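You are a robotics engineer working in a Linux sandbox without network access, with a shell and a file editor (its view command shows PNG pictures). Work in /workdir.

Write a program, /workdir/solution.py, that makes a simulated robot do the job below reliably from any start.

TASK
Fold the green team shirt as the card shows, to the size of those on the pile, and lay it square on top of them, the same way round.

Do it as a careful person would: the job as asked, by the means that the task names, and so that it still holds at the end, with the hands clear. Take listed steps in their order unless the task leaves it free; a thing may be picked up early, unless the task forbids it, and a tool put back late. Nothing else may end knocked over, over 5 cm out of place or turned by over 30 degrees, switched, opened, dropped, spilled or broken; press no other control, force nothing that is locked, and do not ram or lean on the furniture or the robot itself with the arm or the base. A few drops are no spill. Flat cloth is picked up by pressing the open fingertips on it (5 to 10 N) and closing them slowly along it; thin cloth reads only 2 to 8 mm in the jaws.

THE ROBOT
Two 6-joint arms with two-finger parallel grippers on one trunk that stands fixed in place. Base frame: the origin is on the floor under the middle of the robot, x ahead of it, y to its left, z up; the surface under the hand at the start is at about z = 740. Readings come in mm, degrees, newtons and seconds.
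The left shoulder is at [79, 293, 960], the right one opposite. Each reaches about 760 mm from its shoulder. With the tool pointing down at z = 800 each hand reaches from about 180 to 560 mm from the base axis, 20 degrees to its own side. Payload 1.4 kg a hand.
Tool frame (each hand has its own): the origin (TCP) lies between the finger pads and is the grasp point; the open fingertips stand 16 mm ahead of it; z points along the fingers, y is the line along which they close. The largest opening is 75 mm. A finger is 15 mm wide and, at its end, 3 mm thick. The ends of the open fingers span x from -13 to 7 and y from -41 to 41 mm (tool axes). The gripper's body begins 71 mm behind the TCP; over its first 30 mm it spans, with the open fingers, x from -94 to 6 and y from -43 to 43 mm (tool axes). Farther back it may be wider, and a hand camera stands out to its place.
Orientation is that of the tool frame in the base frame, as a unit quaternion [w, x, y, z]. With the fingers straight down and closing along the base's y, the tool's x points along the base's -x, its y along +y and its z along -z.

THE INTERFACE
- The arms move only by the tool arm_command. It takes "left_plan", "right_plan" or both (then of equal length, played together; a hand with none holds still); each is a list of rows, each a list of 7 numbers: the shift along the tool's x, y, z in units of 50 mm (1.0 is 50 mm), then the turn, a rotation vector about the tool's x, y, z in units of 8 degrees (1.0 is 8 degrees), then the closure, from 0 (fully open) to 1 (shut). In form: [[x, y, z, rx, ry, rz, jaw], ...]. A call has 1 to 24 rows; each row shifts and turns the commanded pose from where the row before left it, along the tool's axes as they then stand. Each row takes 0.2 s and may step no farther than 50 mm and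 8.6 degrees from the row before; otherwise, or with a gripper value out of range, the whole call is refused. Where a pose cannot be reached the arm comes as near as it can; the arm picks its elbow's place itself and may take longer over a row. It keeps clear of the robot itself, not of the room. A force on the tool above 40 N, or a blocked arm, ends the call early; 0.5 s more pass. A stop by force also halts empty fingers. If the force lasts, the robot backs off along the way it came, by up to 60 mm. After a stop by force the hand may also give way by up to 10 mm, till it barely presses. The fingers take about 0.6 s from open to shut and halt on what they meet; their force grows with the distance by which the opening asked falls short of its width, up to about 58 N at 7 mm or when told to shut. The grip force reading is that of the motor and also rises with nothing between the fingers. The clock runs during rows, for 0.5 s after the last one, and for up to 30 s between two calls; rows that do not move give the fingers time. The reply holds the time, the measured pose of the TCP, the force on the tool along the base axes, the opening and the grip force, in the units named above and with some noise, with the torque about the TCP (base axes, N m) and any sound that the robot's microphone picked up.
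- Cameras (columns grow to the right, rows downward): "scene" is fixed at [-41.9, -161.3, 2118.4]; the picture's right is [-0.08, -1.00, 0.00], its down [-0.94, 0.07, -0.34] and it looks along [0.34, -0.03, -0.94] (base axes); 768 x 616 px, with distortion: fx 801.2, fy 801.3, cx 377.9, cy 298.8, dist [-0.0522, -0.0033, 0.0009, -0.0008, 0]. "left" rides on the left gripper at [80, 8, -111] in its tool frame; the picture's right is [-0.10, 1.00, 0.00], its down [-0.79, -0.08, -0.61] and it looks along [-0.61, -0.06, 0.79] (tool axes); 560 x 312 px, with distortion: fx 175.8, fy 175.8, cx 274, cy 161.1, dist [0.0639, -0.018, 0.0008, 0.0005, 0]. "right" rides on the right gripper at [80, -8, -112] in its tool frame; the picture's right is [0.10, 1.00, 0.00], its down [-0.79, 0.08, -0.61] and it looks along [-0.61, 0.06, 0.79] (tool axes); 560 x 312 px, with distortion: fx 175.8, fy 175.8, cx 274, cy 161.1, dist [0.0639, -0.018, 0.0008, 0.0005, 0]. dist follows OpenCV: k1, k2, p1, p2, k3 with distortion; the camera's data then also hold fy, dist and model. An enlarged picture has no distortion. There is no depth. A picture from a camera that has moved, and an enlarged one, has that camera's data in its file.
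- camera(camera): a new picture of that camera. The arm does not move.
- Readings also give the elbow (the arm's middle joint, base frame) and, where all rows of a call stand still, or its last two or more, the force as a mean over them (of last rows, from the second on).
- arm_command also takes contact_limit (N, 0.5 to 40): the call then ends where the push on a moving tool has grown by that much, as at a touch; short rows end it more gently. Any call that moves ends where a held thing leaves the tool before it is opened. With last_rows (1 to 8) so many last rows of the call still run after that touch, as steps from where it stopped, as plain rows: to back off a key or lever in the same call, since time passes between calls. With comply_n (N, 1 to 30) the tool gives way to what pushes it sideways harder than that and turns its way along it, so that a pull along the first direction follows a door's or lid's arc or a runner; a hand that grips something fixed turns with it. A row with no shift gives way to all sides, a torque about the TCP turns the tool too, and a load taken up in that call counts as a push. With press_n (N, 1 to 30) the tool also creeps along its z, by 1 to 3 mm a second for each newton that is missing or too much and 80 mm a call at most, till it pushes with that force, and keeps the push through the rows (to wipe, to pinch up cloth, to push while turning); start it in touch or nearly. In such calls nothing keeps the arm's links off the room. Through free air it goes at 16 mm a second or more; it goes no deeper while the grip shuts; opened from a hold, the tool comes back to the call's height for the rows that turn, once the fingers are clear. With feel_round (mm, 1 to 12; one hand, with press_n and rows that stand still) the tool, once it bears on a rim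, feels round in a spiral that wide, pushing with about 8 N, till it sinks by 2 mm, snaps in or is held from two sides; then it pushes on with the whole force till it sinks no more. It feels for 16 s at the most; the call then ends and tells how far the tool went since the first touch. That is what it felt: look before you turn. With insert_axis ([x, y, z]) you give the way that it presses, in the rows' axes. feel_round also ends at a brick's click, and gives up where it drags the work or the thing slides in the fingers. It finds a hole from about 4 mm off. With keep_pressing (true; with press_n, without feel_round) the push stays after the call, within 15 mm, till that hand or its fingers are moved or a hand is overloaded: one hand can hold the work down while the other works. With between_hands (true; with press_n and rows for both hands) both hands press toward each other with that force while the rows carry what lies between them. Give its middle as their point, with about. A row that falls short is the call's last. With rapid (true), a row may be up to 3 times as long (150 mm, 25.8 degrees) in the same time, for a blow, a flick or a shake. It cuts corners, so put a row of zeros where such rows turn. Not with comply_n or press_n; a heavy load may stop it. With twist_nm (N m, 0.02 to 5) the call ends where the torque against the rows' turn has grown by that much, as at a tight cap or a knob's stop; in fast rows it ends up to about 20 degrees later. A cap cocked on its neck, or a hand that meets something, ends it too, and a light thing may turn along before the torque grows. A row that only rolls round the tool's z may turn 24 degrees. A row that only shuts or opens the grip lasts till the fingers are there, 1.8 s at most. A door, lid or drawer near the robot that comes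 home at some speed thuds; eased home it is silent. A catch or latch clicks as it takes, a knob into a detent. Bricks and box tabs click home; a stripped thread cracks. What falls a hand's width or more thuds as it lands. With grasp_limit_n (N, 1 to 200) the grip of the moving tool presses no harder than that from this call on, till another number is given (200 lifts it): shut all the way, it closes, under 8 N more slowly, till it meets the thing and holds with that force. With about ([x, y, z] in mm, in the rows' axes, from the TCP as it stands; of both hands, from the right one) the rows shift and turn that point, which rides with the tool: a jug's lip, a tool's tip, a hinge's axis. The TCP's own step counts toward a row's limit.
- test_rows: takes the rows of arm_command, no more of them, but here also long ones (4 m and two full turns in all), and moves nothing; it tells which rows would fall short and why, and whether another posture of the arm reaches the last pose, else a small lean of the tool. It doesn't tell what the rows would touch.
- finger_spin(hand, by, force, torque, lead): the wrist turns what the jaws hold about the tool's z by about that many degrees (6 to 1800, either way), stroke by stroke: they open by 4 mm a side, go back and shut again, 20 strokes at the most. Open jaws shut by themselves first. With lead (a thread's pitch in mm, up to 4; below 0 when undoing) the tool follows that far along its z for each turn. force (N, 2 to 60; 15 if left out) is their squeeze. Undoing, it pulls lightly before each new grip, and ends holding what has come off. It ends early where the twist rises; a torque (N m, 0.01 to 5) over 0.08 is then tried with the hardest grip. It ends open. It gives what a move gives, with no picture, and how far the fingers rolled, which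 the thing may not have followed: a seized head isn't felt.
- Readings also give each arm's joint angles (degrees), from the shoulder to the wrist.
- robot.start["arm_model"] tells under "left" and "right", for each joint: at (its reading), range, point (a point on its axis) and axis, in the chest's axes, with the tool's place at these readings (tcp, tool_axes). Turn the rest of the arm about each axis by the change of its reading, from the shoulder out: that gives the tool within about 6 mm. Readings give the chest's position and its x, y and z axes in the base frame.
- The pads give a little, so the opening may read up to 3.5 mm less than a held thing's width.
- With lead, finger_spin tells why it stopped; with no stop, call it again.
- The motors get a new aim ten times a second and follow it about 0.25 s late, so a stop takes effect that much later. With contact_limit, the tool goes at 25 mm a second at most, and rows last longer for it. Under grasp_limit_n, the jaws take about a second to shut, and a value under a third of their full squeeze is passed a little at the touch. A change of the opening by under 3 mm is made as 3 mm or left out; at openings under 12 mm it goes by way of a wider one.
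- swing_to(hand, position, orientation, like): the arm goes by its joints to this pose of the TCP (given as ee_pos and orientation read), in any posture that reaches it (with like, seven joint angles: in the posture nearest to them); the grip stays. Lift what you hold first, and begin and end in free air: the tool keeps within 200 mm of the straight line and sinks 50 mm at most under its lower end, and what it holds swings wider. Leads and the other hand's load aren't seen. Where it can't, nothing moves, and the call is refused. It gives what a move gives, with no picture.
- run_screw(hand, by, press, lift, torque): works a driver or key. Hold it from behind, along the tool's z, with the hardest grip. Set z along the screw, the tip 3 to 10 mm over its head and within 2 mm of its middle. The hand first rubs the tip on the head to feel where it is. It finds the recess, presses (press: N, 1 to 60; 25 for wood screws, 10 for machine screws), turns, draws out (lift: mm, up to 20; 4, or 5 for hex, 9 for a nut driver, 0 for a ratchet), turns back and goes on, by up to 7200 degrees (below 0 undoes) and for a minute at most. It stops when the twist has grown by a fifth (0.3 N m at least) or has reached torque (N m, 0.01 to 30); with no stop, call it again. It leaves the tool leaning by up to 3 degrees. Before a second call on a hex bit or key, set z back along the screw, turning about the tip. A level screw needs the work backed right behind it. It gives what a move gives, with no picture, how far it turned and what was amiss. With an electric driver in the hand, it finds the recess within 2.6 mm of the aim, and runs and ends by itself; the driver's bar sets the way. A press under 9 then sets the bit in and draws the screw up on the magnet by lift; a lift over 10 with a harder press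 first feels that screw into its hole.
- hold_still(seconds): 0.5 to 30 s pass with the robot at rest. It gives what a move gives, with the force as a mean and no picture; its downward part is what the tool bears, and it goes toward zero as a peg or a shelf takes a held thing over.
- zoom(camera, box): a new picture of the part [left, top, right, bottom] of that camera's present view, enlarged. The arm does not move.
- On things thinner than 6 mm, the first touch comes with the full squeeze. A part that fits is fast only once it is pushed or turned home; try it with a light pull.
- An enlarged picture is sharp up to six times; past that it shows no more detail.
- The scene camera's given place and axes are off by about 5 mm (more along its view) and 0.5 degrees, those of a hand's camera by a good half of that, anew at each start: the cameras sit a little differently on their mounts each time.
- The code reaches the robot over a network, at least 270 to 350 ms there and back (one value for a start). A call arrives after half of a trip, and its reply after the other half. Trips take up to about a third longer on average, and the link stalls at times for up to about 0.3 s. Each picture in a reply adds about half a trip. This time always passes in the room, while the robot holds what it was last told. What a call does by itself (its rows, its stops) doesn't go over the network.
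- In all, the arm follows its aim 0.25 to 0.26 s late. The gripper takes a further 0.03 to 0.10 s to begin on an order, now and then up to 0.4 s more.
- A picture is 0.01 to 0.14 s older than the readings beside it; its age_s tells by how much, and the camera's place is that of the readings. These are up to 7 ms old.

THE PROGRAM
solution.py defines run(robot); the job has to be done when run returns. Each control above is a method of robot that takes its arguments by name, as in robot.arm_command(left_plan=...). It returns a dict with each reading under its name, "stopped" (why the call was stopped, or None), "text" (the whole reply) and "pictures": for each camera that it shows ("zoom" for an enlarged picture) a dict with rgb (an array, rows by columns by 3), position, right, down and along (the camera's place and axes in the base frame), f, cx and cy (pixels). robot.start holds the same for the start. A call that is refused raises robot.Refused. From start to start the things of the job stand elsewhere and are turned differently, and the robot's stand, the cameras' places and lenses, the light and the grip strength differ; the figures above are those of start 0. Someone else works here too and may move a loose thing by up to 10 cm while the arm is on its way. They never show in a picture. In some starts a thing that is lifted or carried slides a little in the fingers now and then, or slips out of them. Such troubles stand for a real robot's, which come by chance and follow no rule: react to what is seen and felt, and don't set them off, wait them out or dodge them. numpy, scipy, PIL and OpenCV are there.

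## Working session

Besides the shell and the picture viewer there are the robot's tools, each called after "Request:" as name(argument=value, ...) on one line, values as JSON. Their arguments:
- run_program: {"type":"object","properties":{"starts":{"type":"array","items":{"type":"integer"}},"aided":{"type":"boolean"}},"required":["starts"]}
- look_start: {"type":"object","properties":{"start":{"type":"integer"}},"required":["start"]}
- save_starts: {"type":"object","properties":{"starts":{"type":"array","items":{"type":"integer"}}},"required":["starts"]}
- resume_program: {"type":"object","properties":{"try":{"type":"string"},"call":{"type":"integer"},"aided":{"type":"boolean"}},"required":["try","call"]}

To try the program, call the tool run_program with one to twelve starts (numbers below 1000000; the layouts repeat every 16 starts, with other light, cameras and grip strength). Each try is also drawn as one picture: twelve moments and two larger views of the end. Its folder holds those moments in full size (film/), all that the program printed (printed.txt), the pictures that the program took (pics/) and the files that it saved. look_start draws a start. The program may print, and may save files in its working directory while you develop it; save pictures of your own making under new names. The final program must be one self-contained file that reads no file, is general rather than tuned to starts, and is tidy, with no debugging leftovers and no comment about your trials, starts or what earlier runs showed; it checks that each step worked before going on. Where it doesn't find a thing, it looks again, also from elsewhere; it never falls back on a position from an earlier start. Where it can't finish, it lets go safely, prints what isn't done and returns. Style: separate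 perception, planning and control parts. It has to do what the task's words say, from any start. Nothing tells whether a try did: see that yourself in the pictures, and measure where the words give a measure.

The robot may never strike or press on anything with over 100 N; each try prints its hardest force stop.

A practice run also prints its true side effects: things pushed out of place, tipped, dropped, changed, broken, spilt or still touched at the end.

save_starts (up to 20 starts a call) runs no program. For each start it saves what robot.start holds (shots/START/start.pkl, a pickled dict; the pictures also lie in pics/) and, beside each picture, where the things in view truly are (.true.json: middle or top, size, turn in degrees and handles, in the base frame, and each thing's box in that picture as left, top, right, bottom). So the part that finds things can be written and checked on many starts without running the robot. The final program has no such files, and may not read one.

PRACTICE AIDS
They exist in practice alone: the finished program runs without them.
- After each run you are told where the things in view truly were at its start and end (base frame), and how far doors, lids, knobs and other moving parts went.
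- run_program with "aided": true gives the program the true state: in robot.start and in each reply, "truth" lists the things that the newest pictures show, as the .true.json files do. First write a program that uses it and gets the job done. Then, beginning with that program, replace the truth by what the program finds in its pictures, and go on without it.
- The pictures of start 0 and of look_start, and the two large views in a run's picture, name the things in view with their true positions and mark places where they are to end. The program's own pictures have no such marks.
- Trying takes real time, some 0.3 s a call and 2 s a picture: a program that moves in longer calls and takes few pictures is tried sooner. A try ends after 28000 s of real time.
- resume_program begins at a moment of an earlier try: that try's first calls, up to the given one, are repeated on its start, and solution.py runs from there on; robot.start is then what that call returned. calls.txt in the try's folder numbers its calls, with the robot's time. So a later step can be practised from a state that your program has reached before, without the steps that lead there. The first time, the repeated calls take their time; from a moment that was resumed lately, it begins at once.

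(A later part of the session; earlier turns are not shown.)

```bash
cd /workdir && cat src/c_planning.py
```

```text
# ---------------------------------------------------------------- planning

Pose = namedtuple("Pose", "position axes gap")
OPEN = 75.0
FOLDED = np.array([244.0, 215.0, 21.0])       # length, width, thickness
CORNERS = np.array([[1, 1], [1, -1], [-1, -1], [-1, 1]])
SHIRT_MIDDLE = np.array([255.0, 0.0])
CORNER = (30.0, 158.0)                        # where a side is pinched (u, v)
CORNER_IN = (30.0, 36.0, 19.0)                # and where that pinch is let go (u, v, z)
CUFF_IN = (361.0, -10.0, 26.0)
SWING = np.array([-29.0, -30.0, 13.0])        # of a sleeve, as the corner below it goes in
BLADE_LEAN = -39.5                            # lays the fingers' long edges level
ROOM = 8.0                                    # the margin that a path should keep


def fingertips(axes):
    """The tool point with which the ends of the fingers meet the table."""
    return stacked(-7 * np.clip(6 * axes[..., 2, 0], -1, 1), 0, 16)


def blades(axes):
    """The middle of the fingers' long edges, as a tool point."""
    return np.broadcast_to([-51.0, 0.0, -19.0], axes.shape[:-1])


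def placed(point, axes, gap=OPEN, touch=fingertips):
    return Pose(point - dot(axes, touch(axes)[..., None, :]), axes, gap)


def touching(pose, touch=fingertips):
    return pose.position + pose.axes @ touch(pose.axes)


def shifted(pose, shift=0.0, gap=None):
    return Pose(pose.position + shift, pose.axes, pose.gap if gap is None else gap)


def pressed(arm, pose, force, touch=fingertips):
    """The aim that holds a pose against the table with that force."""
    joints = arm.pressing(arm.joints(pose.position, pose.axes), touch(pose.axes), force)
    return Pose(*arm.pose(joints), pose.gap)


def line(a, b, rows):
    turn = turn_between(a.axes, b.axes)
    return [Pose(a.position + s * (b.position - a.position), a.axes @ turned(s * turn),
                 a.gap + s * (b.gap - a.gap)) for s in np.arange(1, rows + 1) / rows]


def rows_between(a, b, step=49.0, turn=8.5):
    return int(max(norm(a.position - b.position) / step,
                   norm(turn_between(a.axes, b.axes)) / turn)) + 1


def swing(arm, a, b, rows=None):
    """A path through free air along which the joints move evenly."""
    rows = rows or rows_between(a, b, 42, 7.5)
    first, last = arm.joints(a.position, a.axes), arm.joints(b.position, b.axes)
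    return [Pose(*arm.pose(first + s * (last - first)), a.gap + s * (b.gap - a.gap))
            for s in np.arange(1, rows + 1) / rows]


def room(arm, path):
    return arm.margin(np.array([p.position for p in path]), np.array([p.axes for p in path])).min()


def raised(arm, pose):
    """The pose lifted clear of the cloth, and tipped as far as the arm needs."""
    tips = np.arange(-12, 13, 4)
    position, axes = pose.position + 70 * UP, pose.axes @ turned(stacked(0, tips, 0))
    cost = abs(tips) + 10 * np.maximum(ROOM - arm.margin(position, axes), 0)
    return Pose(position, axes[cost.argmin()], pose.gap)


Stroke = namedtuple("Stroke", "arm path force touch room")


def plan_stroke(arm, points, angles, force, gap=OPEN, touch=fingertips):
    """Press the fingers on the cloth and draw them along these points."""
    path = follow(points, angles, gap, touch)
    ends = [path[0], path[-1]]
    ends = [raised(arm, pose) for pose in ends] + [pressed(arm, pose, force, touch) for pose in ends]
    return Stroke(arm, path, force, touch, min(room(arm, path + ends), ROOM))


def steer(arm, points, wish, leeway):
    """The angles nearest to the wished ones at which the arm follows the points.

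    leeway gives a step and a number of steps for each of yaw, lean and roll.
    """
    points = np.atleast_2d(points)
    steps = np.stack(np.meshgrid(*[np.arange(-n, n + 1) for _, n in leeway]), -1).reshape(-1, 3)
    angles = np.broadcast_to(wish, points.shape)[:, None] + steps * [s for s, _ in leeway]
    poses = placed(points[:, None], orient(angles))
    cost = dot(steps, steps) + 30 * np.maximum(ROOM - arm.margin(poses.position, poses.axes), 0)
    total, before = cost[0], []
    if len(points) > 1:
        jump = 4.0 * norm(steps[:, None] - steps) ** 2
        for here in cost[1:]:
            before.append((total[:, None] + jump).argmin(0))
            total = (total[:, None] + jump).min(0) + here
    choice = [total.argmin()]
    for links in before[::-1]:
        choice.insert(0, links[choice[0]])
    return angles[np.arange(len(points)), choice]


def follow(points, angles, gap=0.0, touch=fingertips):
    return [placed(p, axes, gap, touch) for p, axes in zip(points, orient(angles))]


class Grip:
    """A pinch: one finger stays at the point, the other gathers cloth up to it."""

    def __init__(self, arm, point, outward, angles, opening):
        self.arm, self.point, self.opening = arm, point, opening
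        self.angles, self.axes = angles, orient(angles)
        self.outward = self.axes[:, 1] * np.sign(self.axes[:, 1] @ outward)

    def pose(self, height=0.0, gap=None):
        gap = self.opening if gap is None else gap
        level = self.outward * [1, 1, 0]
        lift = height + abs(self.outward[2]) * gap / 2
        return placed(self.point + level * gap / 2 + UP * lift, self.axes, gap)

    def approach(self):
        return [self.pose(70), self.pose(50), self.pose(30)]

    def closing(self, force):
        start, end = (pressed(self.arm, self.pose(0, gap), force) for gap in (self.opening, 0))
        return (line(self.pose(30), self.pose(), 3) + line(self.pose(), start, 2) + [start]
                + line(start, end, 6) + [end] * 2)


def letting_go(end, onward, sweep, back):
    """Open away from the cloth, brush its gathered edge out and rise."""
    across = end.axes[:, 1] * np.sign(end.axes[:, 1] @ onward)
    opened = shifted(end, 15 * across + UP * max(0, -30 * across[2]), 30.0)
    swept = shifted(opened, sweep * onward)
    return (line(end, opened, 2) + [opened] + line(opened, swept, 3)
            + line(swept, shifted(swept, back + 45 * UP), 2))


def arc(start, end, rise, rows):
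    """Points of a half turn from start to end; rise is 1 for a half circle."""
    angle = np.linspace(0, np.pi, rows + 1)[:, None]
    return (start + (end - start) * (1 - np.cos(angle)) / 2
            + UP * rise * norm(end - start) / 2 * np.sin(angle))


Flip = namedtuple("Flip", "grip force carry release room")

# Ways to pinch, taken in turn while the fingers come up empty: how much deeper
# in the cloth, the roll that sets the gathering finger lower, and the push.
Knack = namedtuple("Knack", "deeper dip force")
KNACKS = [Knack(0, 2, 6), Knack(14, -2, 8), Knack(8, 6, 8), Knack(22, 1, 10)]


def plan_flip(arm, shirt, side, start, end, knack, opening, first, last, leeway, rise, sweep, rows):
    """Pinch the shirt at (u, v) on one side and turn that part over, inward.

    first and last are the wished angles of the hand at the two ends.
    """
    inward = -side * shirt.v
    du, dv = knack.deeper * (SHIRT_MIDDLE - start) / norm(SHIRT_MIDDLE - start)
    here = shirt.at(start[0] + du, side * (start[1] + dv))
    there = shirt.at(end[0] + du, side * (end[1] - dv), end[2])
    opening, first = opening - dv, np.subtract(first, [0, 0, knack.dip * side])
    angles, = steer(arm, here - inward * opening / 2, first, leeway[:2] + [(1, 0)])
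    last, = steer(arm, there + inward * (sweep + 12), np.add(last, [first[0] - angles[0], 0, 0]), leeway)
    grip = Grip(arm, here, -inward, angles, opening)
    carry = follow(arc(here + 8 * UP, there, rise, rows), np.linspace(angles, last, rows + 1))
    outward = heading(bearing(there - BASE[arm.hand]))
    back = -35 * outward * (norm(there - BASE[arm.hand]) > 500)
    release = letting_go(carry[-1], inward, sweep, back)
    return Flip(grip, knack.force, carry, release, room(arm, grip.approach() + [grip.pose()] + carry + release))


def plan_corner(arm, shirt, side, _size=(), knack=KNACKS[0]):
    """Take the shirt's side near the hem and lay it in."""
    return plan_flip(arm, shirt, side, CORNER, CORNER_IN, knack, opening=44,
                     first=(shirt.yaw, -6, 0), last=(shirt.yaw, -6, 20 * side),
                     leeway=[(6, 5), (6, 5), (8, 4)], rise=0.7, sweep=22, rows=10)


def plan_sleeve(arm, shirt, side, swing=SWING, knack=KNACKS[0]):
    """Take a sleeve by its cuff and lay it across, the shirt's side with it."""
    return plan_flip(arm, shirt, side, CUFF + swing[:2], CUFF_IN, knack, opening=46,
                     first=(shirt.yaw + (25 + swing[2]) * side, 8, 0), last=(shirt.yaw - 25 * side, 8, 20 * side),
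                     leeway=[(5, 7), (8, 6), (8, 6)], rise=0.4, sweep=35, rows=16)


def best_plan(planner, arms, shirt, side, *details):
    """The plan for the arm on that side, or for the other if it has more room."""
    near, far = (planner(arms[hand], shirt, side, *details) for hand in list(SIDE)[::side])
    return near if near.room >= min(far.room, ROOM - 2) else far


# How an edge is pinched: how far in, and the tilt that swings the fingers away
# from the robot so that the outer one gets down beside a thick stack of layers.
Bite = namedtuple("Bite", "depth tilt")
HEM_BITE, COLLAR_BITE = Bite(32.0, 0.0), Bite(48.0, 18.0)
INSET = 25.0                                  # how far from the edge's ends
NARROW_HEM, NARROW_COLLAR = 170.0, 205.0


def leans_apart(width):
    """The leans at which two hands at the ends of an edge clear one another."""
    leans = np.arange(19, 35, 3)
    gaps = width - 2 * INSET + heading(leans) @ [-202, 174, 0]
    return leans[(gaps >= 20) | (leans == leans[-1])]


def plan_edge_grips(arms, edge, bite, width, lean):
    """Pinches near both ends of an edge that faces the robot."""
    grips = {}
    for hand, side in SIDE.items():
        point = edge.at(bite.depth, side * (width / 2 - INSET))
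        wish = (edge.yaw - 90 * side, lean, bite.tilt * side)
        angles, = steer(arms[hand], point - (bite.depth / 2 + 8) * edge.u, wish, [(1, 0), (1, 0), (3, 8)])
        grips[hand] = Grip(arms[hand], point, -edge.u, angles, bite.depth + 16)
    return grips


def edge_room(arms, edge, bite, width=FOLDED[1]):
    """The room for those pinches, less for hands that cannot keep their tilt."""
    return min(room(g.arm, g.approach()[1:] + [g.pose()]) - abs(g.angles[2] - bite.tilt * SIDE[hand]) / 2
               for hand, g in plan_edge_grips(arms, edge, bite, width, 26).items())


def plan_pair(grips, middles, yaws, tilts=0.0, taut=10.0):
    """Carry both pinches along a path of their midpoint, the edge taut between."""
    lifted = np.clip((np.maximum.accumulate(middles[:, 2]) - TABLE) / 60, 0, 1)
    half = norm(grips["left"].point - grips["right"].point) / 2 + taut * lifted
    yaws, paths = np.broadcast_to(yaws, half.shape), {}
    for hand, grip in grips.items():
        side = SIDE[hand]
        points = middles + side * half[:, None] * heading(yaws + 90)
        wish = stacked(yaws - 90 * side, grip.angles[1], side * tilts)
        paths[hand] = follow(points, steer(grip.arm, points, wish, [(1, 0), (1, 0), (4, 12)]))
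    return paths


def pair_release(paths, onward):
    """Let go at each path's last pose but one, and brush the edge out to its last."""
    released = {}
    for hand, (*carry, last, swept) in paths.items():
        opened, swept = shifted(last, 15 * onward, 30.0), shifted(swept, gap=30.0)
        released[hand] = (carry + [last] * 2 + line(last, opened, 2) + [opened] + line(opened, swept, 3)
                          + line(swept, shifted(swept, 50 * UP - 30 * onward), 2))
    return released


def pair_room(grips, paths):
    return min(room(grips[hand].arm, path) for hand, path in paths.items())


HEM_TOP = np.array([265.0, 270.0])            # the x and the height to which the hem rises
COLLAR_TIP = 498.0
HEM_END = np.array([453.0, 32.0])             # the u and the height at which it is let go


def hem_top(strip):
    return (HEM_TOP[0] - strip.origin[0]) / strip.u[0]


def plan_hem_lift(grips, strip):
    """Raise the hem, which draws the collar within reach; also tell where that goes."""
    middles = np.linspace(strip.at(HEM_BITE.depth, 0, 8), strip.at(hem_top(strip), 0, HEM_TOP[1]), 12)
    return plan_pair(grips, middles, strip.yaw), strip.moved(hem_top(strip) + 71 - HEM_TOP[1])


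def plan_hem_fold(grips, strip, drawn):
    """Swing the raised hem down on the collar, where that now lies, and let go."""
    end, aside = strip.uv(drawn.at(HEM_END[0] - HEM_BITE.depth, 0))
    fold = strip.uv(drawn.at(COLLAR_TIP - FOLDED[0] + 10, 0))[0]
    top, hang = hem_top(strip), FOLDED[0] - HEM_BITE.depth - 10
    angle = np.linspace(0, np.pi / 2, 13)
    u = np.r_[top, (top + fold) / 2, fold + (end - fold) * np.sin(angle), end + HEM_BITE.depth + 13]
    z = np.r_[HEM_TOP[1], (HEM_TOP[1] + hang) / 2, HEM_END[1] + (hang - HEM_END[1]) * np.cos(angle), HEM_END[1]]
    return pair_release(plan_pair(grips, strip.at(u, np.linspace(0, aside, len(u)), z), strip.yaw), strip.u)


def plan_slide(arms, shirt, shift):
    """Draw the spread shirt along by a fingertip near its leading edge."""
    way = shift / norm(shift)
    start, span, _ = outline_sides(spread_outline())
    rim = np.linspace(start, start + span, 30).reshape(-1, 2) - SHIRT_MIDDLE
    lead = rim[np.argmax(rim @ way / norm(rim))]
    plans = []
    for arm, share in product(arms.values(), (0.85, 0.75, 0.65)):
        first = SHIRT_MIDDLE + share * lead
        points = shirt.at(*np.linspace(first, first + shift, int(norm(shift) / 12) + 3).T)
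        yaw = bearing(points[0] - BASE[arm.hand])
        angles = max((steer(arm, p, (yaw, 5, 0), [(1, 0), (4, 12), (1, 0)])[0] for p in points[[0, -1]]),
                     key=lambda a: abs(a[1] - 5))
        plans.append((plan_stroke(arm, points, [angles] * len(points), 6, gap=0.0), abs(angles[1]) / 20 - 10 * share))
    return max(plans, key=lambda plan: plan[0].room - plan[1])[0]


def working_room(arms, shirt):
    """The least room that any pinch on the spread shirt would leave."""
    nearest = shirt.at(0, np.array([-1, 1]) * HALF_SHIRT[0][1])[:, 0].min()
    least = min(edge_room(arms, shirt.moved(-10), HEM_BITE, NARROW_HEM) - 4, nearest - PLATFORM[1, 0] - 55)
    for side in (-1, 1):
        for planner in (plan_corner, plan_sleeve):
            if least > -4:
                least = min(least, best_plan(planner, arms, shirt, side).room)
    return least


def choose_shift(arms, shirt):
    """The shortest slide (u, v) that brings the whole shirt within easy reach."""
    if working_room(arms, shirt) >= 2:
        return np.zeros(2)
    best = np.array([min(250 + 2 * abs(shirt.yaw), 272), np.clip(shirt.origin[1], -60, 200)])
    shifts = [shirt.uv(best + [x, y]) for x in (0, 12, -10) for y in (0, -25, 25)]
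    rooms = [min(working_room(arms, shirt.moved(*s)), 3) - abs(s[1]) / 25 for s in shifts]
    return shifts[np.argmax(rooms)]


SPIN_GAIN = 0.8                               # the share of the hand's turn that the packet follows
CREEP = 3.0                                   # how far it slips to the right as the pile goes back
HANG = 200.0                                  # how far it hangs below the fingers
LAY_END = np.array([116.0, 20.0])             # where its shoulders are let go, and how high
LAY_TILT = 16.0


def plan_spin(arm, packet, goal):
    """Turn and shift the packet under the open fingertips; it lags the turn."""
    turn = np.clip(wrap(goal.yaw - packet.yaw) / SPIN_GAIN, -200, 200)
    rows = int(max(abs(turn) / 8, norm(goal.origin - packet.origin) / 20)) + 3
    points = np.linspace(packet.at(0, 0, 8), goal.at(0, 0, 8), rows)
    yaws = bearing(points - BASE[arm.hand]).mean() + turn * np.linspace(-0.5, 0.5, rows)
    angles = steer(arm, points, stacked(yaws, 13, 0), [(1, 0), (3, 6), (3, 2)])
    return plan_stroke(arm, points, angles, 6)


def collar_edge(packet):
    """The collar end of a packet that lies with that end towards the robot."""
    return packet.frame.moved(packet.size[0] / 2, 0, 180)


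def lay_points(pile):
    """Down in front of the pile, then away over it so that the fold trails; with the tilts."""
    share = np.linspace(0, 1, 15)
    near, end, low = -FOLDED[0] / 2 - 15, LAY_END[0] - COLLAR_BITE.depth, LAY_END[1]
    sinking = low + (HANG - 25 - low) * (1 - np.minimum(share / 0.95, 1) ** 2)
    points = pile.at(np.r_[near + 30, near, near, near + (end - near) * share, LAY_END[0] + 11], CREEP,
                     np.r_[HANG + 25, HANG + 20, HANG - 5, sinking, low])
    return points, np.r_[0, 0, 0, share, 1] * LAY_TILT


def peel_points(edge):
    return np.linspace(edge.at(COLLAR_BITE.depth, 0, 8), edge.at(COLLAR_BITE.depth + 65, 0, 80), 7)


def plan_peel(grips, edge):
    """Raise the packet's collar end, just enough to bare the table where it lay."""
    return plan_pair(grips, peel_points(edge), edge.yaw, COLLAR_BITE.tilt, taut=6)


def plan_put_back(grips, edge):
    points = np.r_[peel_points(edge)[:0:-1], edge.at([COLLAR_BITE.depth, 0], 0, 24)]
    return pair_release(plan_pair(grips, points, edge.yaw, taut=6), -edge.u)


def plan_lay(grips, edge, pile):
    """Lift the peeled packet off the table, carry it over and lay it on the pile."""
    lay, tilts = lay_points(pile)
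    top = edge.at(100, 0, lay[0, 2] - TABLE)
    lift = np.linspace(peel_points(edge)[-1], top, 9)
    share = (1 - np.cos(np.linspace(0, np.pi, 14)[1:-1])) / 2
    carry = top + share[:, None] * (lay[0] - top)
    yaws = edge.yaw + wrap(pile.yaw - edge.yaw) * np.r_[np.zeros(len(lift)), share, np.ones(len(lay))]
    tilts = np.r_[np.linspace(COLLAR_BITE.tilt, 0, len(lift)), 0 * share, tilts]
    return pair_release(plan_pair(grips, np.r_[lift, carry, lay], yaws, tilts, taut=6), pile.u)


def lay_room(arms, pile):
    """The least room that the two hands have while they lay the packet on this pile."""
    grips = plan_edge_grips(arms, Frame((350, 0), 0), COLLAR_BITE, FOLDED[1], 22)
    points, tilts = (values[[1, 3, 10, -2, -1]] for values in lay_points(pile))
    paths = plan_pair(grips, points, pile.yaw, tilts, taut=0)
    tilt = max(abs(pose.axes[:, 2] @ pile.u) for path in paths.values() for pose in path)
    return min(pair_room(grips, paths), 28 - np.degrees(np.arcsin(tilt)))


def choose_pile_place(arms, pile):
    """The nearest place for the pile at which both hands reach all over it."""
    if lay_room(arms, pile) >= 4:
        return pile
    places = [Frame((x, y), np.clip(pile.yaw, -13, 8), pile.origin[2])
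              for x in range(360, 450, 20) for y in range(-300, -90, 20)]
    for place in sorted(places, key=lambda p: norm(p.origin - pile.origin)):
        if min(lay_room(arms, place.moved(u, v)) for u, v in ((-12, -12), (12, -12))) >= 4:
            return place
    raise GiveUp("there is no place at which both hands reach the pile")


def clearance(packet, pile):
    """The gap between a packet and a pile that lie at these frames."""
    corners = CORNERS * FOLDED[:2] / 2
    rim = np.linspace(corners, np.roll(corners, 1, 0), 8).reshape(-1, 2)
    return (abs(pile.uv(packet.at(*rim.T))) - FOLDED[:2] / 2).max(1).min()


def choose_turning_place(place):
    """Where to leave the packet: collar towards the robot, beside the pile's place."""
    goals = [Frame((428, y), 176) for y in range(60, 200, 10)]
    return next((goal for goal in goals if clearance(goal, place) > 60), goals[-1])


def plan_drag(arm, start, goal, height, force):
    """Slide the pile under the open fingers, laid flat and across its way if they can be."""
    share = np.linspace(0, 1, int(norm(goal.origin - start.origin) / 16) + 4)
    share = (share + (1 - np.cos(np.pi * share)) / 2) / 2
    way, turn = goal.origin - start.origin, wrap(goal.yaw - start.yaw)
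    swing = bearing(start.origin + way / 2 - BASE[arm.hand])
    plans = []
    for offset in (0, 30, -30):
        points = start.at(0, offset, height) + share[:, None] * way
        for yaw in swing + np.arange(-90, 91, 10):
            angles = stacked(yaw + turn * (share - 0.5), BLADE_LEAN, 0)
            askew = abs(np.sin(np.radians(yaw - bearing(way))))
            plans.append((plan_stroke(arm, points, angles, force, touch=blades), 2 * askew + abs(offset) / 15))
    return max(plans, key=lambda plan: plan[0].room - plan[1])[0]
```

```bash
cd /workdir && cat src/d_control.py && diff old/src021/c_planning.py src/c_planning.py | head -250
```

```text
# ----------------------------------------------------------------- control

PARK = {hand: Pose(np.array([300.0, 480.0 * s, 980.0]), orient((20 * s, 10, 0)), OPEN)
        for hand, s in SIDE.items()}
REST = {hand: Pose(np.array([320.0, 100.0 + 160 * s, 980.0]), orient((0, 0, 0)), OPEN)
        for hand, s in SIDE.items()}
MOST_ROWS = 24
SHORTFALL = re.compile(r"(left|right) hand out of reach.*?row (\d+).*?short by ([\d.]+) mm")


class Stopped(Exception):
    """A move ended early, or the fingers are empty."""


def plan_rows(start, path):
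    """The rows of arm_command that lead from a pose along a path."""
    return [[float(x) for x in (*a.axes.T @ (b.position - a.position) / 50,
                                *turn_between(a.axes, b.axes) / 8,
                                np.clip(1 - b.gap / OPEN, 0, 1))]
            for a, b in zip([start] + path, path)]


class Body:
    """The robot's arms and cameras, driven in true poses rather than readings."""

    def __init__(self, robot):
        self.robot, self.state = robot, robot.start
        self.arms = {hand: Arm(hand) for hand in SIDE}
        self.aims = {hand: self._reading(hand) for hand in SIDE}
        self.cameras = {hand: HandCamera(self.arms[hand], self.aims[hand], self.state["pictures"][hand])
                        for hand in SIDE}
        self.cameras["scene"] = SceneCamera()

    def _reading(self, hand):
        w, x, y, z = self.state[hand + "_orientation"]
        return Pose(np.array(self.state[hand + "_ee_pos"], float),
                    Rotation.from_quat([x, y, z, w]).as_matrix(), self.opening(hand))

    def _true(self, hand, pose):
        return Pose(*self.arms[hand].pose(inverse(hand, pose.position, pose.axes)[0]), pose.gap)

    def _motor(self, hand, pose):
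        return Pose(*forward(hand, self.arms[hand].joints(pose.position, pose.axes)), pose.gap)

    def aim(self, hand):
        """Where the hand was last sent."""
        return self._true(hand, self.aims[hand])

    def pose(self, hand):
        """Where the hand has got to."""
        return self._true(hand, self._reading(hand))

    def opening(self, hand):
        return float(self.state[hand + "_opening"])

    def look(self, *names):
        return [View(self.cameras[name], self.robot.camera(camera=name)["pictures"][name])
                for name in names]

    def reaches(self, paths):
        """Whether the robot itself finds every pose of these paths in reach."""
        plans = {hand + "_plan": plan_rows(self.aims[hand], [self._motor(hand, p) for p in path])
                 for hand, path in paths.items()}
        return "fall short" not in self.robot.test_rows(**plans)["text"]

    def _steps(self, goals):
        """Lead each hand through its motor poses in steps that fit in a row."""
        steps = {hand: [self.aims[hand]] for hand in goals}
        for k in range(max(map(len, goals.values()))):
            ends = {hand: path[min(k, len(path) - 1)] for hand, path in goals.items()}
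            rows = max(rows_between(steps[hand][-1], ends[hand]) for hand in goals)
            for hand in goals:
                steps[hand] += line(steps[hand][-1], ends[hand], rows)
        return {hand: path[1:] for hand, path in steps.items()}

    def play(self, paths):
        """Run the hands' paths together; raise Stopped if they end early.

        A few poses that are barely out of reach are passed over.
        """
        goals = {hand: [self._motor(hand, pose) for pose in path] for hand, path in paths.items()}
        missed = 0.0
        while any(goals.values()):
            steps = self._steps(goals)
            total = max(map(len, steps.values()))
            count = int(np.ceil(total / np.ceil(total / MOST_ROWS)))
            self.state = self.robot.arm_command(
                **{hand + "_plan": plan_rows(self.aims[hand], steps[hand][:count]) for hand in paths})
            short = {}
            for hand, row, distance in SHORTFALL.findall(self.state["text"]):
                short[hand], count = float(distance), min(count, int(row))
            for hand in paths:
                self.aims[hand] = steps[hand][count - 1]
                if self.state["stopped"] or hand in short:
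                    self.aims[hand] = self._reading(hand)._replace(gap=self.aims[hand].gap)
            missed += sum(distance + 5 for distance in short.values())
            if self.state["stopped"] or missed > 80:
                raise Stopped(self.state["stopped"] or "a pose was out of reach")
            goals = {hand: steps[hand][count:] for hand in paths}

    def swings(self, goals):
        """Paths of equal length that take the hands to these poses."""
        rows = max(rows_between(self.aim(hand), goal, 42, 7.5) for hand, goal in goals.items())
        return {hand: swing(self.arms[hand], self.aim(hand), goal, rows) for hand, goal in goals.items()}

    def go(self, goals):
        self.play(self.swings(goals))

    def hover(self, grips):
        """Bring the opened fingers to just above their pinches."""
        paths = self.swings({grip.arm.hand: grip.approach()[0] for grip in grips})
        self.play({grip.arm.hand: paths[grip.arm.hand] + grip.approach() for grip in grips})

    def pinch(self, grips, force):
        """Press the open fingers down and close them on the cloth."""
        self.play({grip.arm.hand: grip.closing(force) for grip in grips})
        for grip in grips:
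            if self.opening(grip.arm.hand) < 0.9:
                raise Stopped("the %s hand holds no cloth" % grip.arm.hand)

    def stroke(self, plan, amends=0):
        """Press the fingers on the cloth and draw them along a path.

        The soft arm lags under a load; amends is how often that is made up for.
        """
        arm, path, force, touch, _ = plan
        hand, first, last = arm.hand, path[0], shifted(path[-1], 4 * UP)
        above = raised(arm, first)
        self.go({hand: above, OTHER[hand]: PARK[OTHER[hand]]})
        down = [pressed(arm, pose, force, touch) for pose in path]
        self.play({hand: line(above, first, 4) + line(first, down[0], 2) + down + down[-1:]})
        for _ in range(amends):
            lag = (touching(last, touch) - touching(self.pose(hand), touch)) * [1, 1, 0]
            if 4 < norm(lag) < 60:
                self.play({hand: line(self.aim(hand), shifted(self.aim(hand), lag), 3)})
        self.play({hand: line(self.aim(hand), down[-1], 2) + line(down[-1], last, 2)
                   + line(last, raised(arm, last), 3)})

    def flip(self, plan):
        """Pinch part of the shirt, turn it over and let it go."""
        hand = plan.grip.arm.hand
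        self.go({OTHER[hand]: PARK[OTHER[hand]]})
        self.hover([plan.grip])
        self.pinch([plan.grip], plan.force)
        self.play({hand: line(self.aim(hand), plan.carry[0], 2) + plan.carry[1:] + plan.release})

    def take_edge(self, edge, bite, width, force):
        """Pinch an edge near both its ends, leaning no more than the arms need."""
        for lean in leans_apart(width):
            grips = plan_edge_grips(self.arms, edge, bite, width, lean)
            if self.reaches({hand: [shifted(pose, -8 * SIDE[hand] * edge.v)
                                    for pose in (g.pose(70), g.pose(30), g.pose(), g.pose(8, 0))]
                             for hand, g in grips.items()}):
                break
        self.hover(grips.values())
        self.pinch(grips.values(), force)
        return grips

    @contextmanager
    def attempt(self):
        """Let go if what is done within is stopped, so that it can be tried anew."""
        try:
            yield
        except Stopped as trouble:
            print("Letting go:", trouble)
            self.let_go()

    def let_go(self):
        """Open the hands where they are, and lift them clear as far as they go."""
        for hand in SIDE:
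            eased = shifted(self.pose(hand), 12 * UP, self.aim(hand).gap)
            with suppress(Stopped, self.robot.Refused):
                self.play({hand: [eased] * 2 + [shifted(eased, gap=max(eased.gap, 40.0))] * 4})
        for hand in SIDE:
            opened = self.aim(hand)
            clear = shifted(opened, UP * max(TABLE + 170 - opened.position[2], 0))
            inward = -heading(bearing(clear.position - BASE[hand]))
            for _ in range(12):
                if inverse(hand, clear.position, clear.axes)[1] < 12:
                    clear = shifted(clear, 8 * inward)
            with suppress(Stopped, self.robot.Refused):
                self.play({hand: line(opened, clear, 6)})
11,12c11,12
< CORNER_IN = (30.0, 26.0, 20.0)                # and where that pinch is let go (u, v, z)
< CUFF_IN = (338.0, -8.0, 27.0)
---
> CORNER_IN = (30.0, 36.0, 19.0)                # and where that pinch is let go (u, v, z)
> CUFF_IN = (361.0, -10.0, 26.0)
201,212c201,218
< HEM_BITE, FOLD_BITE = 32.0, 36.0              # how far from these edges they are pinched
< INSET = 25.0                                  # and how far from their ends
< NARROW_HEM = 170.0
< 
< 
< def plan_edge_grips(arms, edge, outward, width, lean):
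<     """Pinches near both ends of an edge, the hands leaning apart to clear one another.
< 
<     The edge's u points away from the robot; outward is 1 if that is off the
<     cloth, as at the packet's fold, and -1 at the hem.
<     """
<     grips, bite = {}, FOLD_BITE if outward > 0 else HEM_BITE
---
> # How an edge is pinched: how far in, and the tilt that swings the fingers away
> # from the robot so that the outer one gets down beside a thick stack of layers.
> Bite = namedtuple("Bite", "depth tilt")
> HEM_BITE, COLLAR_BITE = Bite(32.0, 0.0), Bite(48.0, 18.0)
> INSET = 25.0                                  # how far from the edge's ends
> NARROW_HEM, NARROW_COLLAR = 170.0, 205.0
> 
> 
> def leans_apart(width):
>     """The leans at which two hands at the ends of an edge clear one another."""
>     leans = np.arange(19, 35, 3)
>     gaps = width - 2 * INSET + heading(leans) @ [-202, 174, 0]
>     return leans[(gaps >= 20) | (leans == leans[-1])]
> 
> 
> def plan_edge_grips(arms, edge, bite, width, lean):
>     """Pinches near both ends of an edge that faces the robot."""
>     grips = {}
214,217c220,223
<         point = edge.at(-outward * bite, side * (width / 2 - INSET))
<         hardest = point + 24 * outward * edge.u + 50 * (outward > 0) * UP
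<         angles, = steer(arms[hand], hardest, (edge.yaw - 90 * side, lean, 0), [(1, 0), (1, 0), (3, 8)])
<         grips[hand] = Grip(arms[hand], point, outward * edge.u, angles, bite + 16)
---
>         point = edge.at(bite.depth, side * (width / 2 - INSET))
>         wish = (edge.yaw - 90 * side, lean, bite.tilt * side)
>         angles, = steer(arms[hand], point - (bite.depth / 2 + 8) * edge.u, wish, [(1, 0), (1, 0), (3, 8)])
>         grips[hand] = Grip(arms[hand], point, -edge.u, angles, bite.depth + 16)
221,224c227,230
< def edge_room(arms, edge, outward, width=FOLDED[1]):
<     """The room for those pinches, less for hands that have to roll."""
<     grips = plan_edge_grips(arms, edge, outward, width, 26).values()
<     return min(room(g.arm, g.approach()[1:] + [g.pose()]) - abs(g.angles[2]) / 2 for g in grips)
---
> def edge_room(arms, edge, bite, width=FOLDED[1]):
>     """The room for those pinches, less for hands that cannot keep their tilt."""
>     return min(room(g.arm, g.approach()[1:] + [g.pose()]) - abs(g.angles[2] - bite.tilt * SIDE[hand]) / 2
>                for hand, g in plan_edge_grips(arms, edge, bite, width, 26).items())
228,231c234
<     """Carry both pinches along a path of their midpoint, the edge taut between.
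< 
<     A tilt swings the fingers away from the robot.
<     """
---
>     """Carry both pinches along a path of their midpoint, the edge taut between."""
242a246,255
> def pair_release(paths, onward):
>     """Let go at each path's last pose but one, and brush the edge out to its last."""
>     released = {}
>     for hand, (*carry, last, swept) in paths.items():
>         opened, swept = shifted(last, 15 * onward, 30.0), shifted(swept, gap=30.0)
>         released[hand] = (carry + [last] * 2 + line(last, opened, 2) + [opened] + line(opened, swept, 3)
>                           + line(swept, shifted(swept, 50 * UP - 30 * onward), 2))
>     return released
> 
> 
258c271
<     middles = np.linspace(strip.at(HEM_BITE, 0, 8), strip.at(hem_top(strip), 0, HEM_TOP[1]), 12)
---
>     middles = np.linspace(strip.at(HEM_BITE.depth, 0, 8), strip.at(hem_top(strip), 0, HEM_TOP[1]), 12)
264c277
<     end, aside = strip.uv(drawn.at(HEM_END[0] - HEM_BITE, 0))
---
>     end, aside = strip.uv(drawn.at(HEM_END[0] - HEM_BITE.depth, 0))
266c279
<     top, hang = hem_top(strip), FOLDED[0] - HEM_BITE - 10
---
>     top, hang = hem_top(strip), FOLDED[0] - HEM_BITE.depth - 10
268c281
<     u = np.r_[top, (top + fold) / 2, fold + (end - fold) * np.sin(angle), end + 45]
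---
>     u = np.r_[top, (top + fold) / 2, fold + (end - fold) * np.sin(angle), end + HEM_BITE.depth + 13]
270,276c283
<     paths = plan_pair(grips, strip.at(u, np.linspace(0, aside, len(u)), z), strip.yaw)
<     release = {}
<     for hand, (*_, last, swept) in paths.items():
<         opened, swept = shifted(last, 15 * strip.u, 30.0), shifted(swept, gap=30.0)
<         release[hand] = (line(last, opened, 2) + [opened] + line(opened, swept, 3)
<                          + line(swept, shifted(swept, 50 * UP - 30 * strip.u), 2))
<     return {hand: path[:-1] for hand, path in paths.items()}, release
---
>     return pair_release(plan_pair(grips, strip.at(u, np.linspace(0, aside, len(u)), z), strip.yaw), strip.u)
299c306
<     least = min(edge_room(arms, shirt.moved(-10), -1, NARROW_HEM) - 4, nearest - PLATFORM[1, 0] - 55)
---
>     least = min(edge_room(arms, shirt.moved(-10), HEM_BITE, NARROW_HEM) - 4, nearest - PLATFORM[1, 0] - 55)
317c324
< SPIN_GAIN = 0.73                              # the share of the hand's turn that the packet follows
---
> SPIN_GAIN = 0.8                               # the share of the hand's turn that the packet follows
319,320c326,328
< HANG = 215.0                                  # how far it hangs below the fingers
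< LAY_END = np.array([19.0, 24.0])              # where they stop: within the pile's edge, and above it
---
> HANG = 200.0                                  # how far it hangs below the fingers
> LAY_END = np.array([116.0, 20.0])             # where its shoulders are let go, and how high
> LAY_TILT = 16.0
333,335c341,343
< def fold_edge(packet):
<     """The fold of a packet that lies with its collar towards the robot."""
<     return packet.frame.moved(-packet.size[0] / 2, 0, 180)
---
> def collar_edge(packet):
>     """The collar end of a packet that lies with that end towards the robot."""
>     return packet.frame.moved(packet.size[0] / 2, 0, 180)
339c347
<     """Down behind the pile, then forward over it so that the collar trails."""
---
>     """Down in front of the pile, then away over it so that the fold trails; with the tilts."""
341,345c349,367
<     far, near = FOLDED[0] / 2 + 25, LAY_END[0] - FOLDED[0] / 2
<     low = LAY_END[1] + (HANG - 35 - LAY_END[1]) * (1 - np.minimum(share / 0.9, 1) ** 1.6)
<     points = pile.at(np.r_[far - 40, far, far + 5, far + (near - far) * share], CREEP,
<                      np.r_[HANG + 25, HANG + 20, HANG - 5, low])
<     return points, np.r_[0, 0, 0, share] * 15
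---
>     near, end, low = -FOLDED[0] / 2 - 15, LAY_END[0] - COLLAR_BITE.depth, LAY_END[1]
>     sinking = low + (HANG - 25 - low) * (1 - np.minimum(share / 0.95, 1) ** 2)
>     points = pile.at(np.r_[near + 30, near, near, near + (end - near) * share, LAY_END[0] + 11], CREEP,
>                      np.r_[HANG + 25, HANG + 20, HANG - 5, sinking, low])
>     return points, np.r_[0, 0, 0, share, 1] * LAY_TILT
> 
> 
> def peel_points(edge):
>     return np.linspace(edge.at(COLLAR_BITE.depth, 0, 8), edge.at(COLLAR_BITE.depth + 65, 0, 80), 7)
> 
> 
> def plan_peel(grips, edge):
>     """Raise the packet's collar end, just enough to bare the table where it lay."""
>     return plan_pair(grips, peel_points(edge), edge.yaw, COLLAR_BITE.tilt, taut=6)
> 
> 
> def plan_put_back(grips, edge):
>     points = np.r_[peel_points(edge)[:0:-1], edge.at([COLLAR_BITE.depth, 0], 0, 24)]
>     return pair_release(plan_pair(grips, points, edge.yaw, taut=6), -edge.u)
349c371
<     """Peel the packet off the table, carry it over and lay it on the pile."""
---
>     """Lift the peeled packet off the table, carry it over and lay it on the pile."""
351,354c373,374
<     start = (grips["left"].point + grips["right"].point) / 2 + 8 * UP
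<     top = edge.at(-110, 0, lay[0, 2] - TABLE)
<     angle = np.linspace(0, np.pi / 2, 12)[:, None]
<     lift = start + (top - start) * ([1, 1, 0] * (1 - np.cos(angle)) + UP * np.sin(angle))
---
>     top = edge.at(100, 0, lay[0, 2] - TABLE)
>     lift = np.linspace(peel_points(edge)[-1], top, 9)
358c378,379
<     return plan_pair(grips, np.r_[lift, carry, lay], yaws, np.r_[np.zeros(len(lift) + len(carry)), tilts], taut=6)
---
>     tilts = np.r_[np.linspace(COLLAR_BITE.tilt, 0, len(lift)), 0 * share, tilts]
>     return pair_release(plan_pair(grips, np.r_[lift, carry, lay], yaws, tilts, taut=6), pile.u)
363,366c384,388
<     grips = plan_edge_grips(arms, Frame((480, 0), 0), 1, FOLDED[1], 22)
<     points, tilts = lay_points(pile)
<     points = np.r_[points[[1, 3, 10, -1]], pile.at([-135, -125], 0, [25, 75])]
<     return pair_room(grips, plan_pair(grips, points, pile.yaw, tilts[[1, 3, 10, -1, -1, 0]]))
---
>     grips = plan_edge_grips(arms, Frame((350, 0), 0), COLLAR_BITE, FOLDED[1], 22)
>     points, tilts = (values[[1, 3, 10, -2, -1]] for values in lay_points(pile))
>     paths = plan_pair(grips, points, pile.yaw, tilts, taut=0)
>     tilt = max(abs(pose.axes[:, 2] @ pile.u) for path in paths.values() for pose in path)
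>     return min(pair_room(grips, paths), 28 - np.degrees(np.arcsin(tilt)))
374c396
<               for x in range(360, 430, 20) for y in range(-300, -90, 20)]
---
>               for x in range(360, 450, 20) for y in range(-300, -90, 20)]
390c412
<     goals = [Frame((378, y), 165) for y in range(60, 200, 10)]
---
>     goals = [Frame((428, y), 176) for y in range(60, 200, 10)]
```

```bash
cd /workdir && diff old/src021/e_job.py src/e_job.py; diff old/src021/d_control.py src/d_control.py; cat dev/x2.py dev/x3.py dev/hooks.py dev/build.sh; cat dev/tune.py
```

```text
193c193
<                 if attempt < 2 and edge_room(self.arms, shirt, -1, width) < -2:
---
>                 if attempt < 2 and edge_room(self.arms, shirt, HEM_BITE, width) < -2:
197c197
<                     return strip, self.body.take_edge(shirt, -1, width, 5 + attempt)
---
>                     return strip, self.body.take_edge(shirt, HEM_BITE, width, 5 + attempt)
207,208c207
<         for paths in plan_hem_fold(grips, strip.frame, drawn):
<             self.body.play(paths)
---
>         self.body.play(plan_hem_fold(grips, strip.frame, drawn))
222c221
<                     and edge_room(self.arms, fold_edge(packet), 1) > 0):
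---
>                     and edge_room(self.arms, collar_edge(packet), COLLAR_BITE) > 0):
238c237,238
<     def take_fold(self, packet):
---
>     def take_collar(self, packet):
>         """Pinch hem and shoulders together, and see that no layer stays on the table."""
241c241,242
<             edge = fold_edge(packet)
---
>             edge, width = collar_edge(packet), max(packet.size[1], NARROW_COLLAR)
>             bite = COLLAR_BITE._replace(tilt=COLLAR_BITE.tilt + 6 * attempt)
243c244,249
<                 return edge, self.body.take_edge(edge, 1, packet.size[1], 6 + 2 * attempt)
---
>                 grips = self.body.take_edge(edge, bite, width, 6 + 2 * attempt)
>                 self.body.play(plan_peel(grips, edge))
>                 views = self.look(*SIDE)
>                 if all(covered(views, edge, (10, 25 * s), (35, 55 * s)) < 0.3 for s in (1, -1)):
>                     return edge, grips
>                 self.body.play(plan_put_back(grips, edge))
247,251c253,254
<         edge, grips = self.take_fold(packet)
<         onward = -self.pile.u
<         self.body.play({hand: line(self.body.aim(hand), path[0], 2) + path[1:] + path[-1:] * 2
<                         + letting_go(path[-1], onward, 25, -15 * onward)
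<                         for hand, path in plan_lay(grips, edge, self.pile).items()})
---
>         edge, grips = self.take_collar(packet)
>         self.body.play(plan_lay(grips, edge, self.pile))
149c149
<     def take_edge(self, edge, outward, width, force):
---
>     def take_edge(self, edge, bite, width, force):
151,154c151,152
<         for lean in (19, 22, 25, 28, 32):
<             grips = plan_edge_grips(self.arms, edge, outward, width, lean)
<             if outward > 0 and any(grip.angles[2] for grip in grips.values()):
<                 continue
---
>         for lean in leans_apart(width):
>             grips = plan_edge_grips(self.arms, edge, bite, width, lean)
PLAN={0:(26,20,-21,-8,27),1:(26,20,-21,-8,27),2:(26,20,-33,-4,27),3:(26,20,-12,-14,27),4:(26,24,-21,-14,33),5:(32,20,-33,-10,27),6:(26,20,-21,-8,33),7:(26,20,-21,-8,27),
8:(20,24,-33,-4,27),9:(26,20,-21,-8,27),10:(26,20,-45,-2,27),11:(32,24,-21,-14,27),12:(26,20,-21,-8,33),13:(20,20,-33,-10,33),14:(26,20,-12,-14,27),15:(32,20,-33,-4,33)}
_v=PLAN[START%16]; _cu=20. if START==263 else 30.; CORNER=(_cu,158.); CORNER_IN=(_cu,_v[0],_v[1]); CUFF_IN=(359.+_v[2],_v[3],_v[4]); log('VARIANT',_v)
_pinch=Body.pinch
def pinch(s,grips,force):
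    grips=list(grips)
    if len(grips)>1: return _pinch(s,grips,force)
    g=grips[0]; h=g.arm.hand; s.look(h); log('  hoverpic c%d'%D.n,h,'point',g.point)
    if START==263 and g.point[0]<400:
        path=g.closing(force); s.play({h:path[:6]}); s.look(h); s.play({h:path[6:9]}); s.look(h); s.play({h:path[9:]}); s.look(h); log('  closed c%d'%D.n)
        if s.opening(h)<.9: raise Stopped('empty')
    else: _pinch(s,grips,force)
Body.pinch=pinch
# cv, depth, tilt, end z, lay tilt
PLAN={0:(38,48,18,18,16),1:(38,42,12,12,16),2:(44,54,12,24,16),3:(38,42,24,18,16),4:(38,54,18,12,16),5:(44,48,24,24,16),6:(38,54,24,18,0),7:(44,42,18,24,0),
8:(38,48,12,18,0),9:(44,48,18,12,0),10:(38,42,18,18,16),11:(38,48,18,18,16),12:(44,54,18,18,16),13:(38,48,18,18,16),14:(38,48,24,12,16),15:(44,48,18,24,16)}
_v=PLAN[START%16]; CORNER_IN=(30.,_v[0],19.); COLLAR_BITE=Bite(float(_v[1]),float(_v[2])); LAY_END=np.array([116,_v[3]],float); LAY_TILT=float(_v[4]); log('VARIANT',_v)
_lay=Job.lay_on_pile
def lay_on_pile(s,packet):
    _lay(s,packet)
    for v in (42,-42):
        plans=[plan_stroke(arm,s.pile.at(np.linspace(50,130,6),v,18),[(s.pile.yaw+y,BLADE_LEAN,0)]*6,.5,gap=0.,touch=blades) for arm in s.arms.values() for y in (-90,90)]
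        p=max(plans,key=lambda p:p.room); log('   pat',p.arm.hand,p.room)
        with s.body.attempt(): s.body.stroke(p)
    s.laid=s.find_laid(s.pile); s.body.go(PARK); _snap(s,'patted',s.pile,s.pile.at(0,0,20),170)
Job.lay_on_pile=lay_on_pile
_te=Body.take_edge
def take_edge(s,edge,bite,*a):
    r=_te(s,edge,bite,*a)
    if bite.tilt: s.look('left','right'); log('  pinched c%d'%D.n); D.edge=edge
    return r
Body.take_edge=take_edge
_look=Job.look
def look(s,*n):
    r=_look(s,*n)
    if len(n)==2: log('  peeled c%d'%D.n,D.truth and local(D.edge,D.truth))
    return r
Job.look=look
_snap0=_snap
def _snap(job,name,*a):
    if name=='seen': job.body.go(PARK)
    _snap0(job,name,*a)
import os,re,time,builtins,pickle,traceback,json
np.set_printoptions(precision=1,suppress=True,linewidth=220)
_m=re.search(r'start(\d+)',os.getcwd()); START=int(_m.group(1)) if _m else int(os.environ.get('START',0))
def log(*a):
    with open('log.txt','a') as f: builtins.print(*a,file=f)
T0=time.time(); D=SimpleNamespace(n=0,truth=None,pile=None,job=None,pics=[],npic=0,stack={})
def angles_of(R):
    e=Rotation.from_matrix(R*[-1,1,-1]).as_euler('ZXY',degrees=True); return np.round([e[0],-e[2],e[1]],1)
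def true_frame(t):
    o=np.array(t['own_corners'])[:,:2]; o=(o[0]+o[1])/2; return Frame(o,bearing(np.array(t['neck'][:2])-o))
def local(F,t,key='own_corners'):
    return str([[*np.round(F.uv(p)).astype(int).tolist(),int(p[2]-F.origin[2])] for p in t[key]+[t['neck']]]).replace(' ','')+' top %d'%(t['top_z']-F.origin[2])
class Proxy:
    def __init__(s,r): s.r=r; s.start=r.start; s.Refused=getattr(r,'Refused',Exception); s.note(r.start)
    def note(s,r):
        for t in r.get('truth') or []:
            if t['name']=='green team shirt': D.truth=t
            if 'folded' in t['name'] and t['centre'][2]>785: D.pile=Frame(t['centre'],t['yaw']+90,802)
            if 'folded' in t['name']: D.stack[int((t['centre'][2]-740)//21)]=(*map(int,t['centre']),int(t['yaw']+90))
    def arm_command(s,**k):
        r=s.r.arm_command(**k); D.n+=1
        if r['stopped'] or 'short' in r['text']: log('   STOP',r['stopped'],[l for l in r['text'].split('\n') if 'short' in l])
        return r
    def camera(s,**k):
        r=s.r.camera(**k); D.n+=1; s.note(r); D.pics.append((D.n,k['camera'])); return r
    def zoom(s,**k):
        r=s.r.zoom(**k); D.n+=1; s.note(r); return r
    def test_rows(s,**k):
        r=s.r.test_rows(**k); D.n+=1; log('   test',r['text'][:170].replace('\n',' ')); return r
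_play=Body.play
def play(s,paths):
    try: _play(s,paths)
    finally:
        for h in paths:
            c,m,r=s.aim(h),s.pose(h),s.state
            log(f"  c{D.n} t={r['time']} rt={time.time()-T0:.0f} {h} n={len(paths[h])} room={room(s.arms[h],paths[h]):.0f} at={m.position.round()} {angles_of(m.axes).round()} err={m.position-c.position} F={r[h+'_ft_force']} op={r[h+'_opening']}")
Body.play=play
def show(x):
    if isinstance(x,Fit): return f'{x.frame} size {x.size} doubt {x.doubt:.1f}'
    if isinstance(x,Frame): return str(x)+' z %.0f'%x.origin[2]
    return str(x)[:80]
def trace(name,K):
    f=getattr(K,name)
    def g(s,*a,**k):
        if K is Job: D.job=s
        n0=D.n; t0=time.process_time(); r=f(s,*a,**k); log(f'{name} c{n0}-{D.n} cpu {time.process_time()-t0:.1f} ->',show(r)); j=D.job; b=j.body
        if name in ('check_pile',): log('    pile',j.pile and show(j.pile),'| true',D.pile,D.stack)
        if D.truth and isinstance(r,(Fit,Frame)):
            F=r.frame if isinstance(r,Fit) else r
            if name in('find_laid',): log('    print at',j.pile.uv(F.origin),round(wrap(F.yaw-j.pile.yaw),1),'true',local(D.pile,D.truth,'corners'),local(D.pile,D.truth),D.stack)
            else: log('    true own',local(F,D.truth),'corners',local(F,D.truth,'corners'))
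        if name=='survey':
            log('    errors',*[c.error for c in b.cameras.values()])
        pickle.dump(dict(n=D.n,aims={h:tuple(v) for h,v in b.aims.items()},errors={h:c.error for h,c in b.cameras.items()},
            mounts={h:(b.cameras[h].offset,b.cameras[h].axes) for h in SIDE},pile=j.pile and (j.pile.origin,j.pile.yaw)),open('state.pkl','wb'))
        if name=='find_laid' and not hasattr(D,'seen'): D.seen=1; _snap(j,'seen',j.pile,j.pile.at(0,0,20),170)
        if name=='do' and j.pile: _snap(j,'end',j.pile,j.pile.at(0,0,0),170)
        if name=='fold_hem': _snap(j,'hem free',r.frame,r.frame.at(0,0,0),170)
        return r
    setattr(K,name,g)
for _n in 'do survey find_spread fold_in find_strip fold_hem find_packet check_pile find_laid'.split(): trace(_n,Job)
for _n in 'flip take_edge stroke'.split(): trace(_n,Body)
_cov=covered
def covered(*a):
    r=_cov(*a); log('   cover %.2f'%r); return r
_fit=fit_outline
def fit_outline(views,frame,*a,**k):
    r=_fit(views,frame,*a,**k); log('   fit',len(views),'views; from',frame,'->',show(r),'true',D.truth and local(r.frame,D.truth)); return r
_run=run
def run(robot):
    try: _run(Proxy(robot))
    except Exception: log(traceback.format_exc()); builtins.print(traceback.format_exc()[-400:])

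def _snap(job,name,F,point,half,*cams):
    pic=job.body.robot.start['pictures']['scene']; o=np.array(pic['position']); l=(point-o)@picture_axes(pic); c=l[:2]/l[2]; c=c*(1+pic['dist'][0]*(c@c))*pic['f']+[pic['cx'],pic['cy']]; h=half*pic['f']/l[2]
    H,W=pic['rgb'].shape[:2]; c=np.clip(c,h+1,[W-h-1,H-h-1])
    for cam in cams: job.body.look(cam)
    job.body.robot.zoom(camera='scene',box=[int(c[0]-h),int(c[1]-h),int(c[0]+h),int(c[1]+h)])
    log('  snap',name,'c%d'%D.n,*(['own',local(F,D.truth),'corners',local(F,D.truth,'corners')] if D.truth else []))
_drag=plan_drag
def plan_drag(arm,a,b,*r):
    p=_drag(arm,a,b,*r); log('   drag',a,'->',b,'room',round(p.room),'angles',angles_of(p.path[0].axes),'at',a.uv(touching(p.path[0],p.touch))); return p
#!/bin/bash
cd /workdir; cat src/[a-e]_*.py dev/tune.py dev/hooks.py "$@" > solution.py; python -c "import ast;ast.parse(open('solution.py').read())"
from types import SimpleNamespace
Frame.__str__=lambda s:"x %.0f, y %.0f, turned %.1f" % (*s.origin[:2], s.yaw)
```

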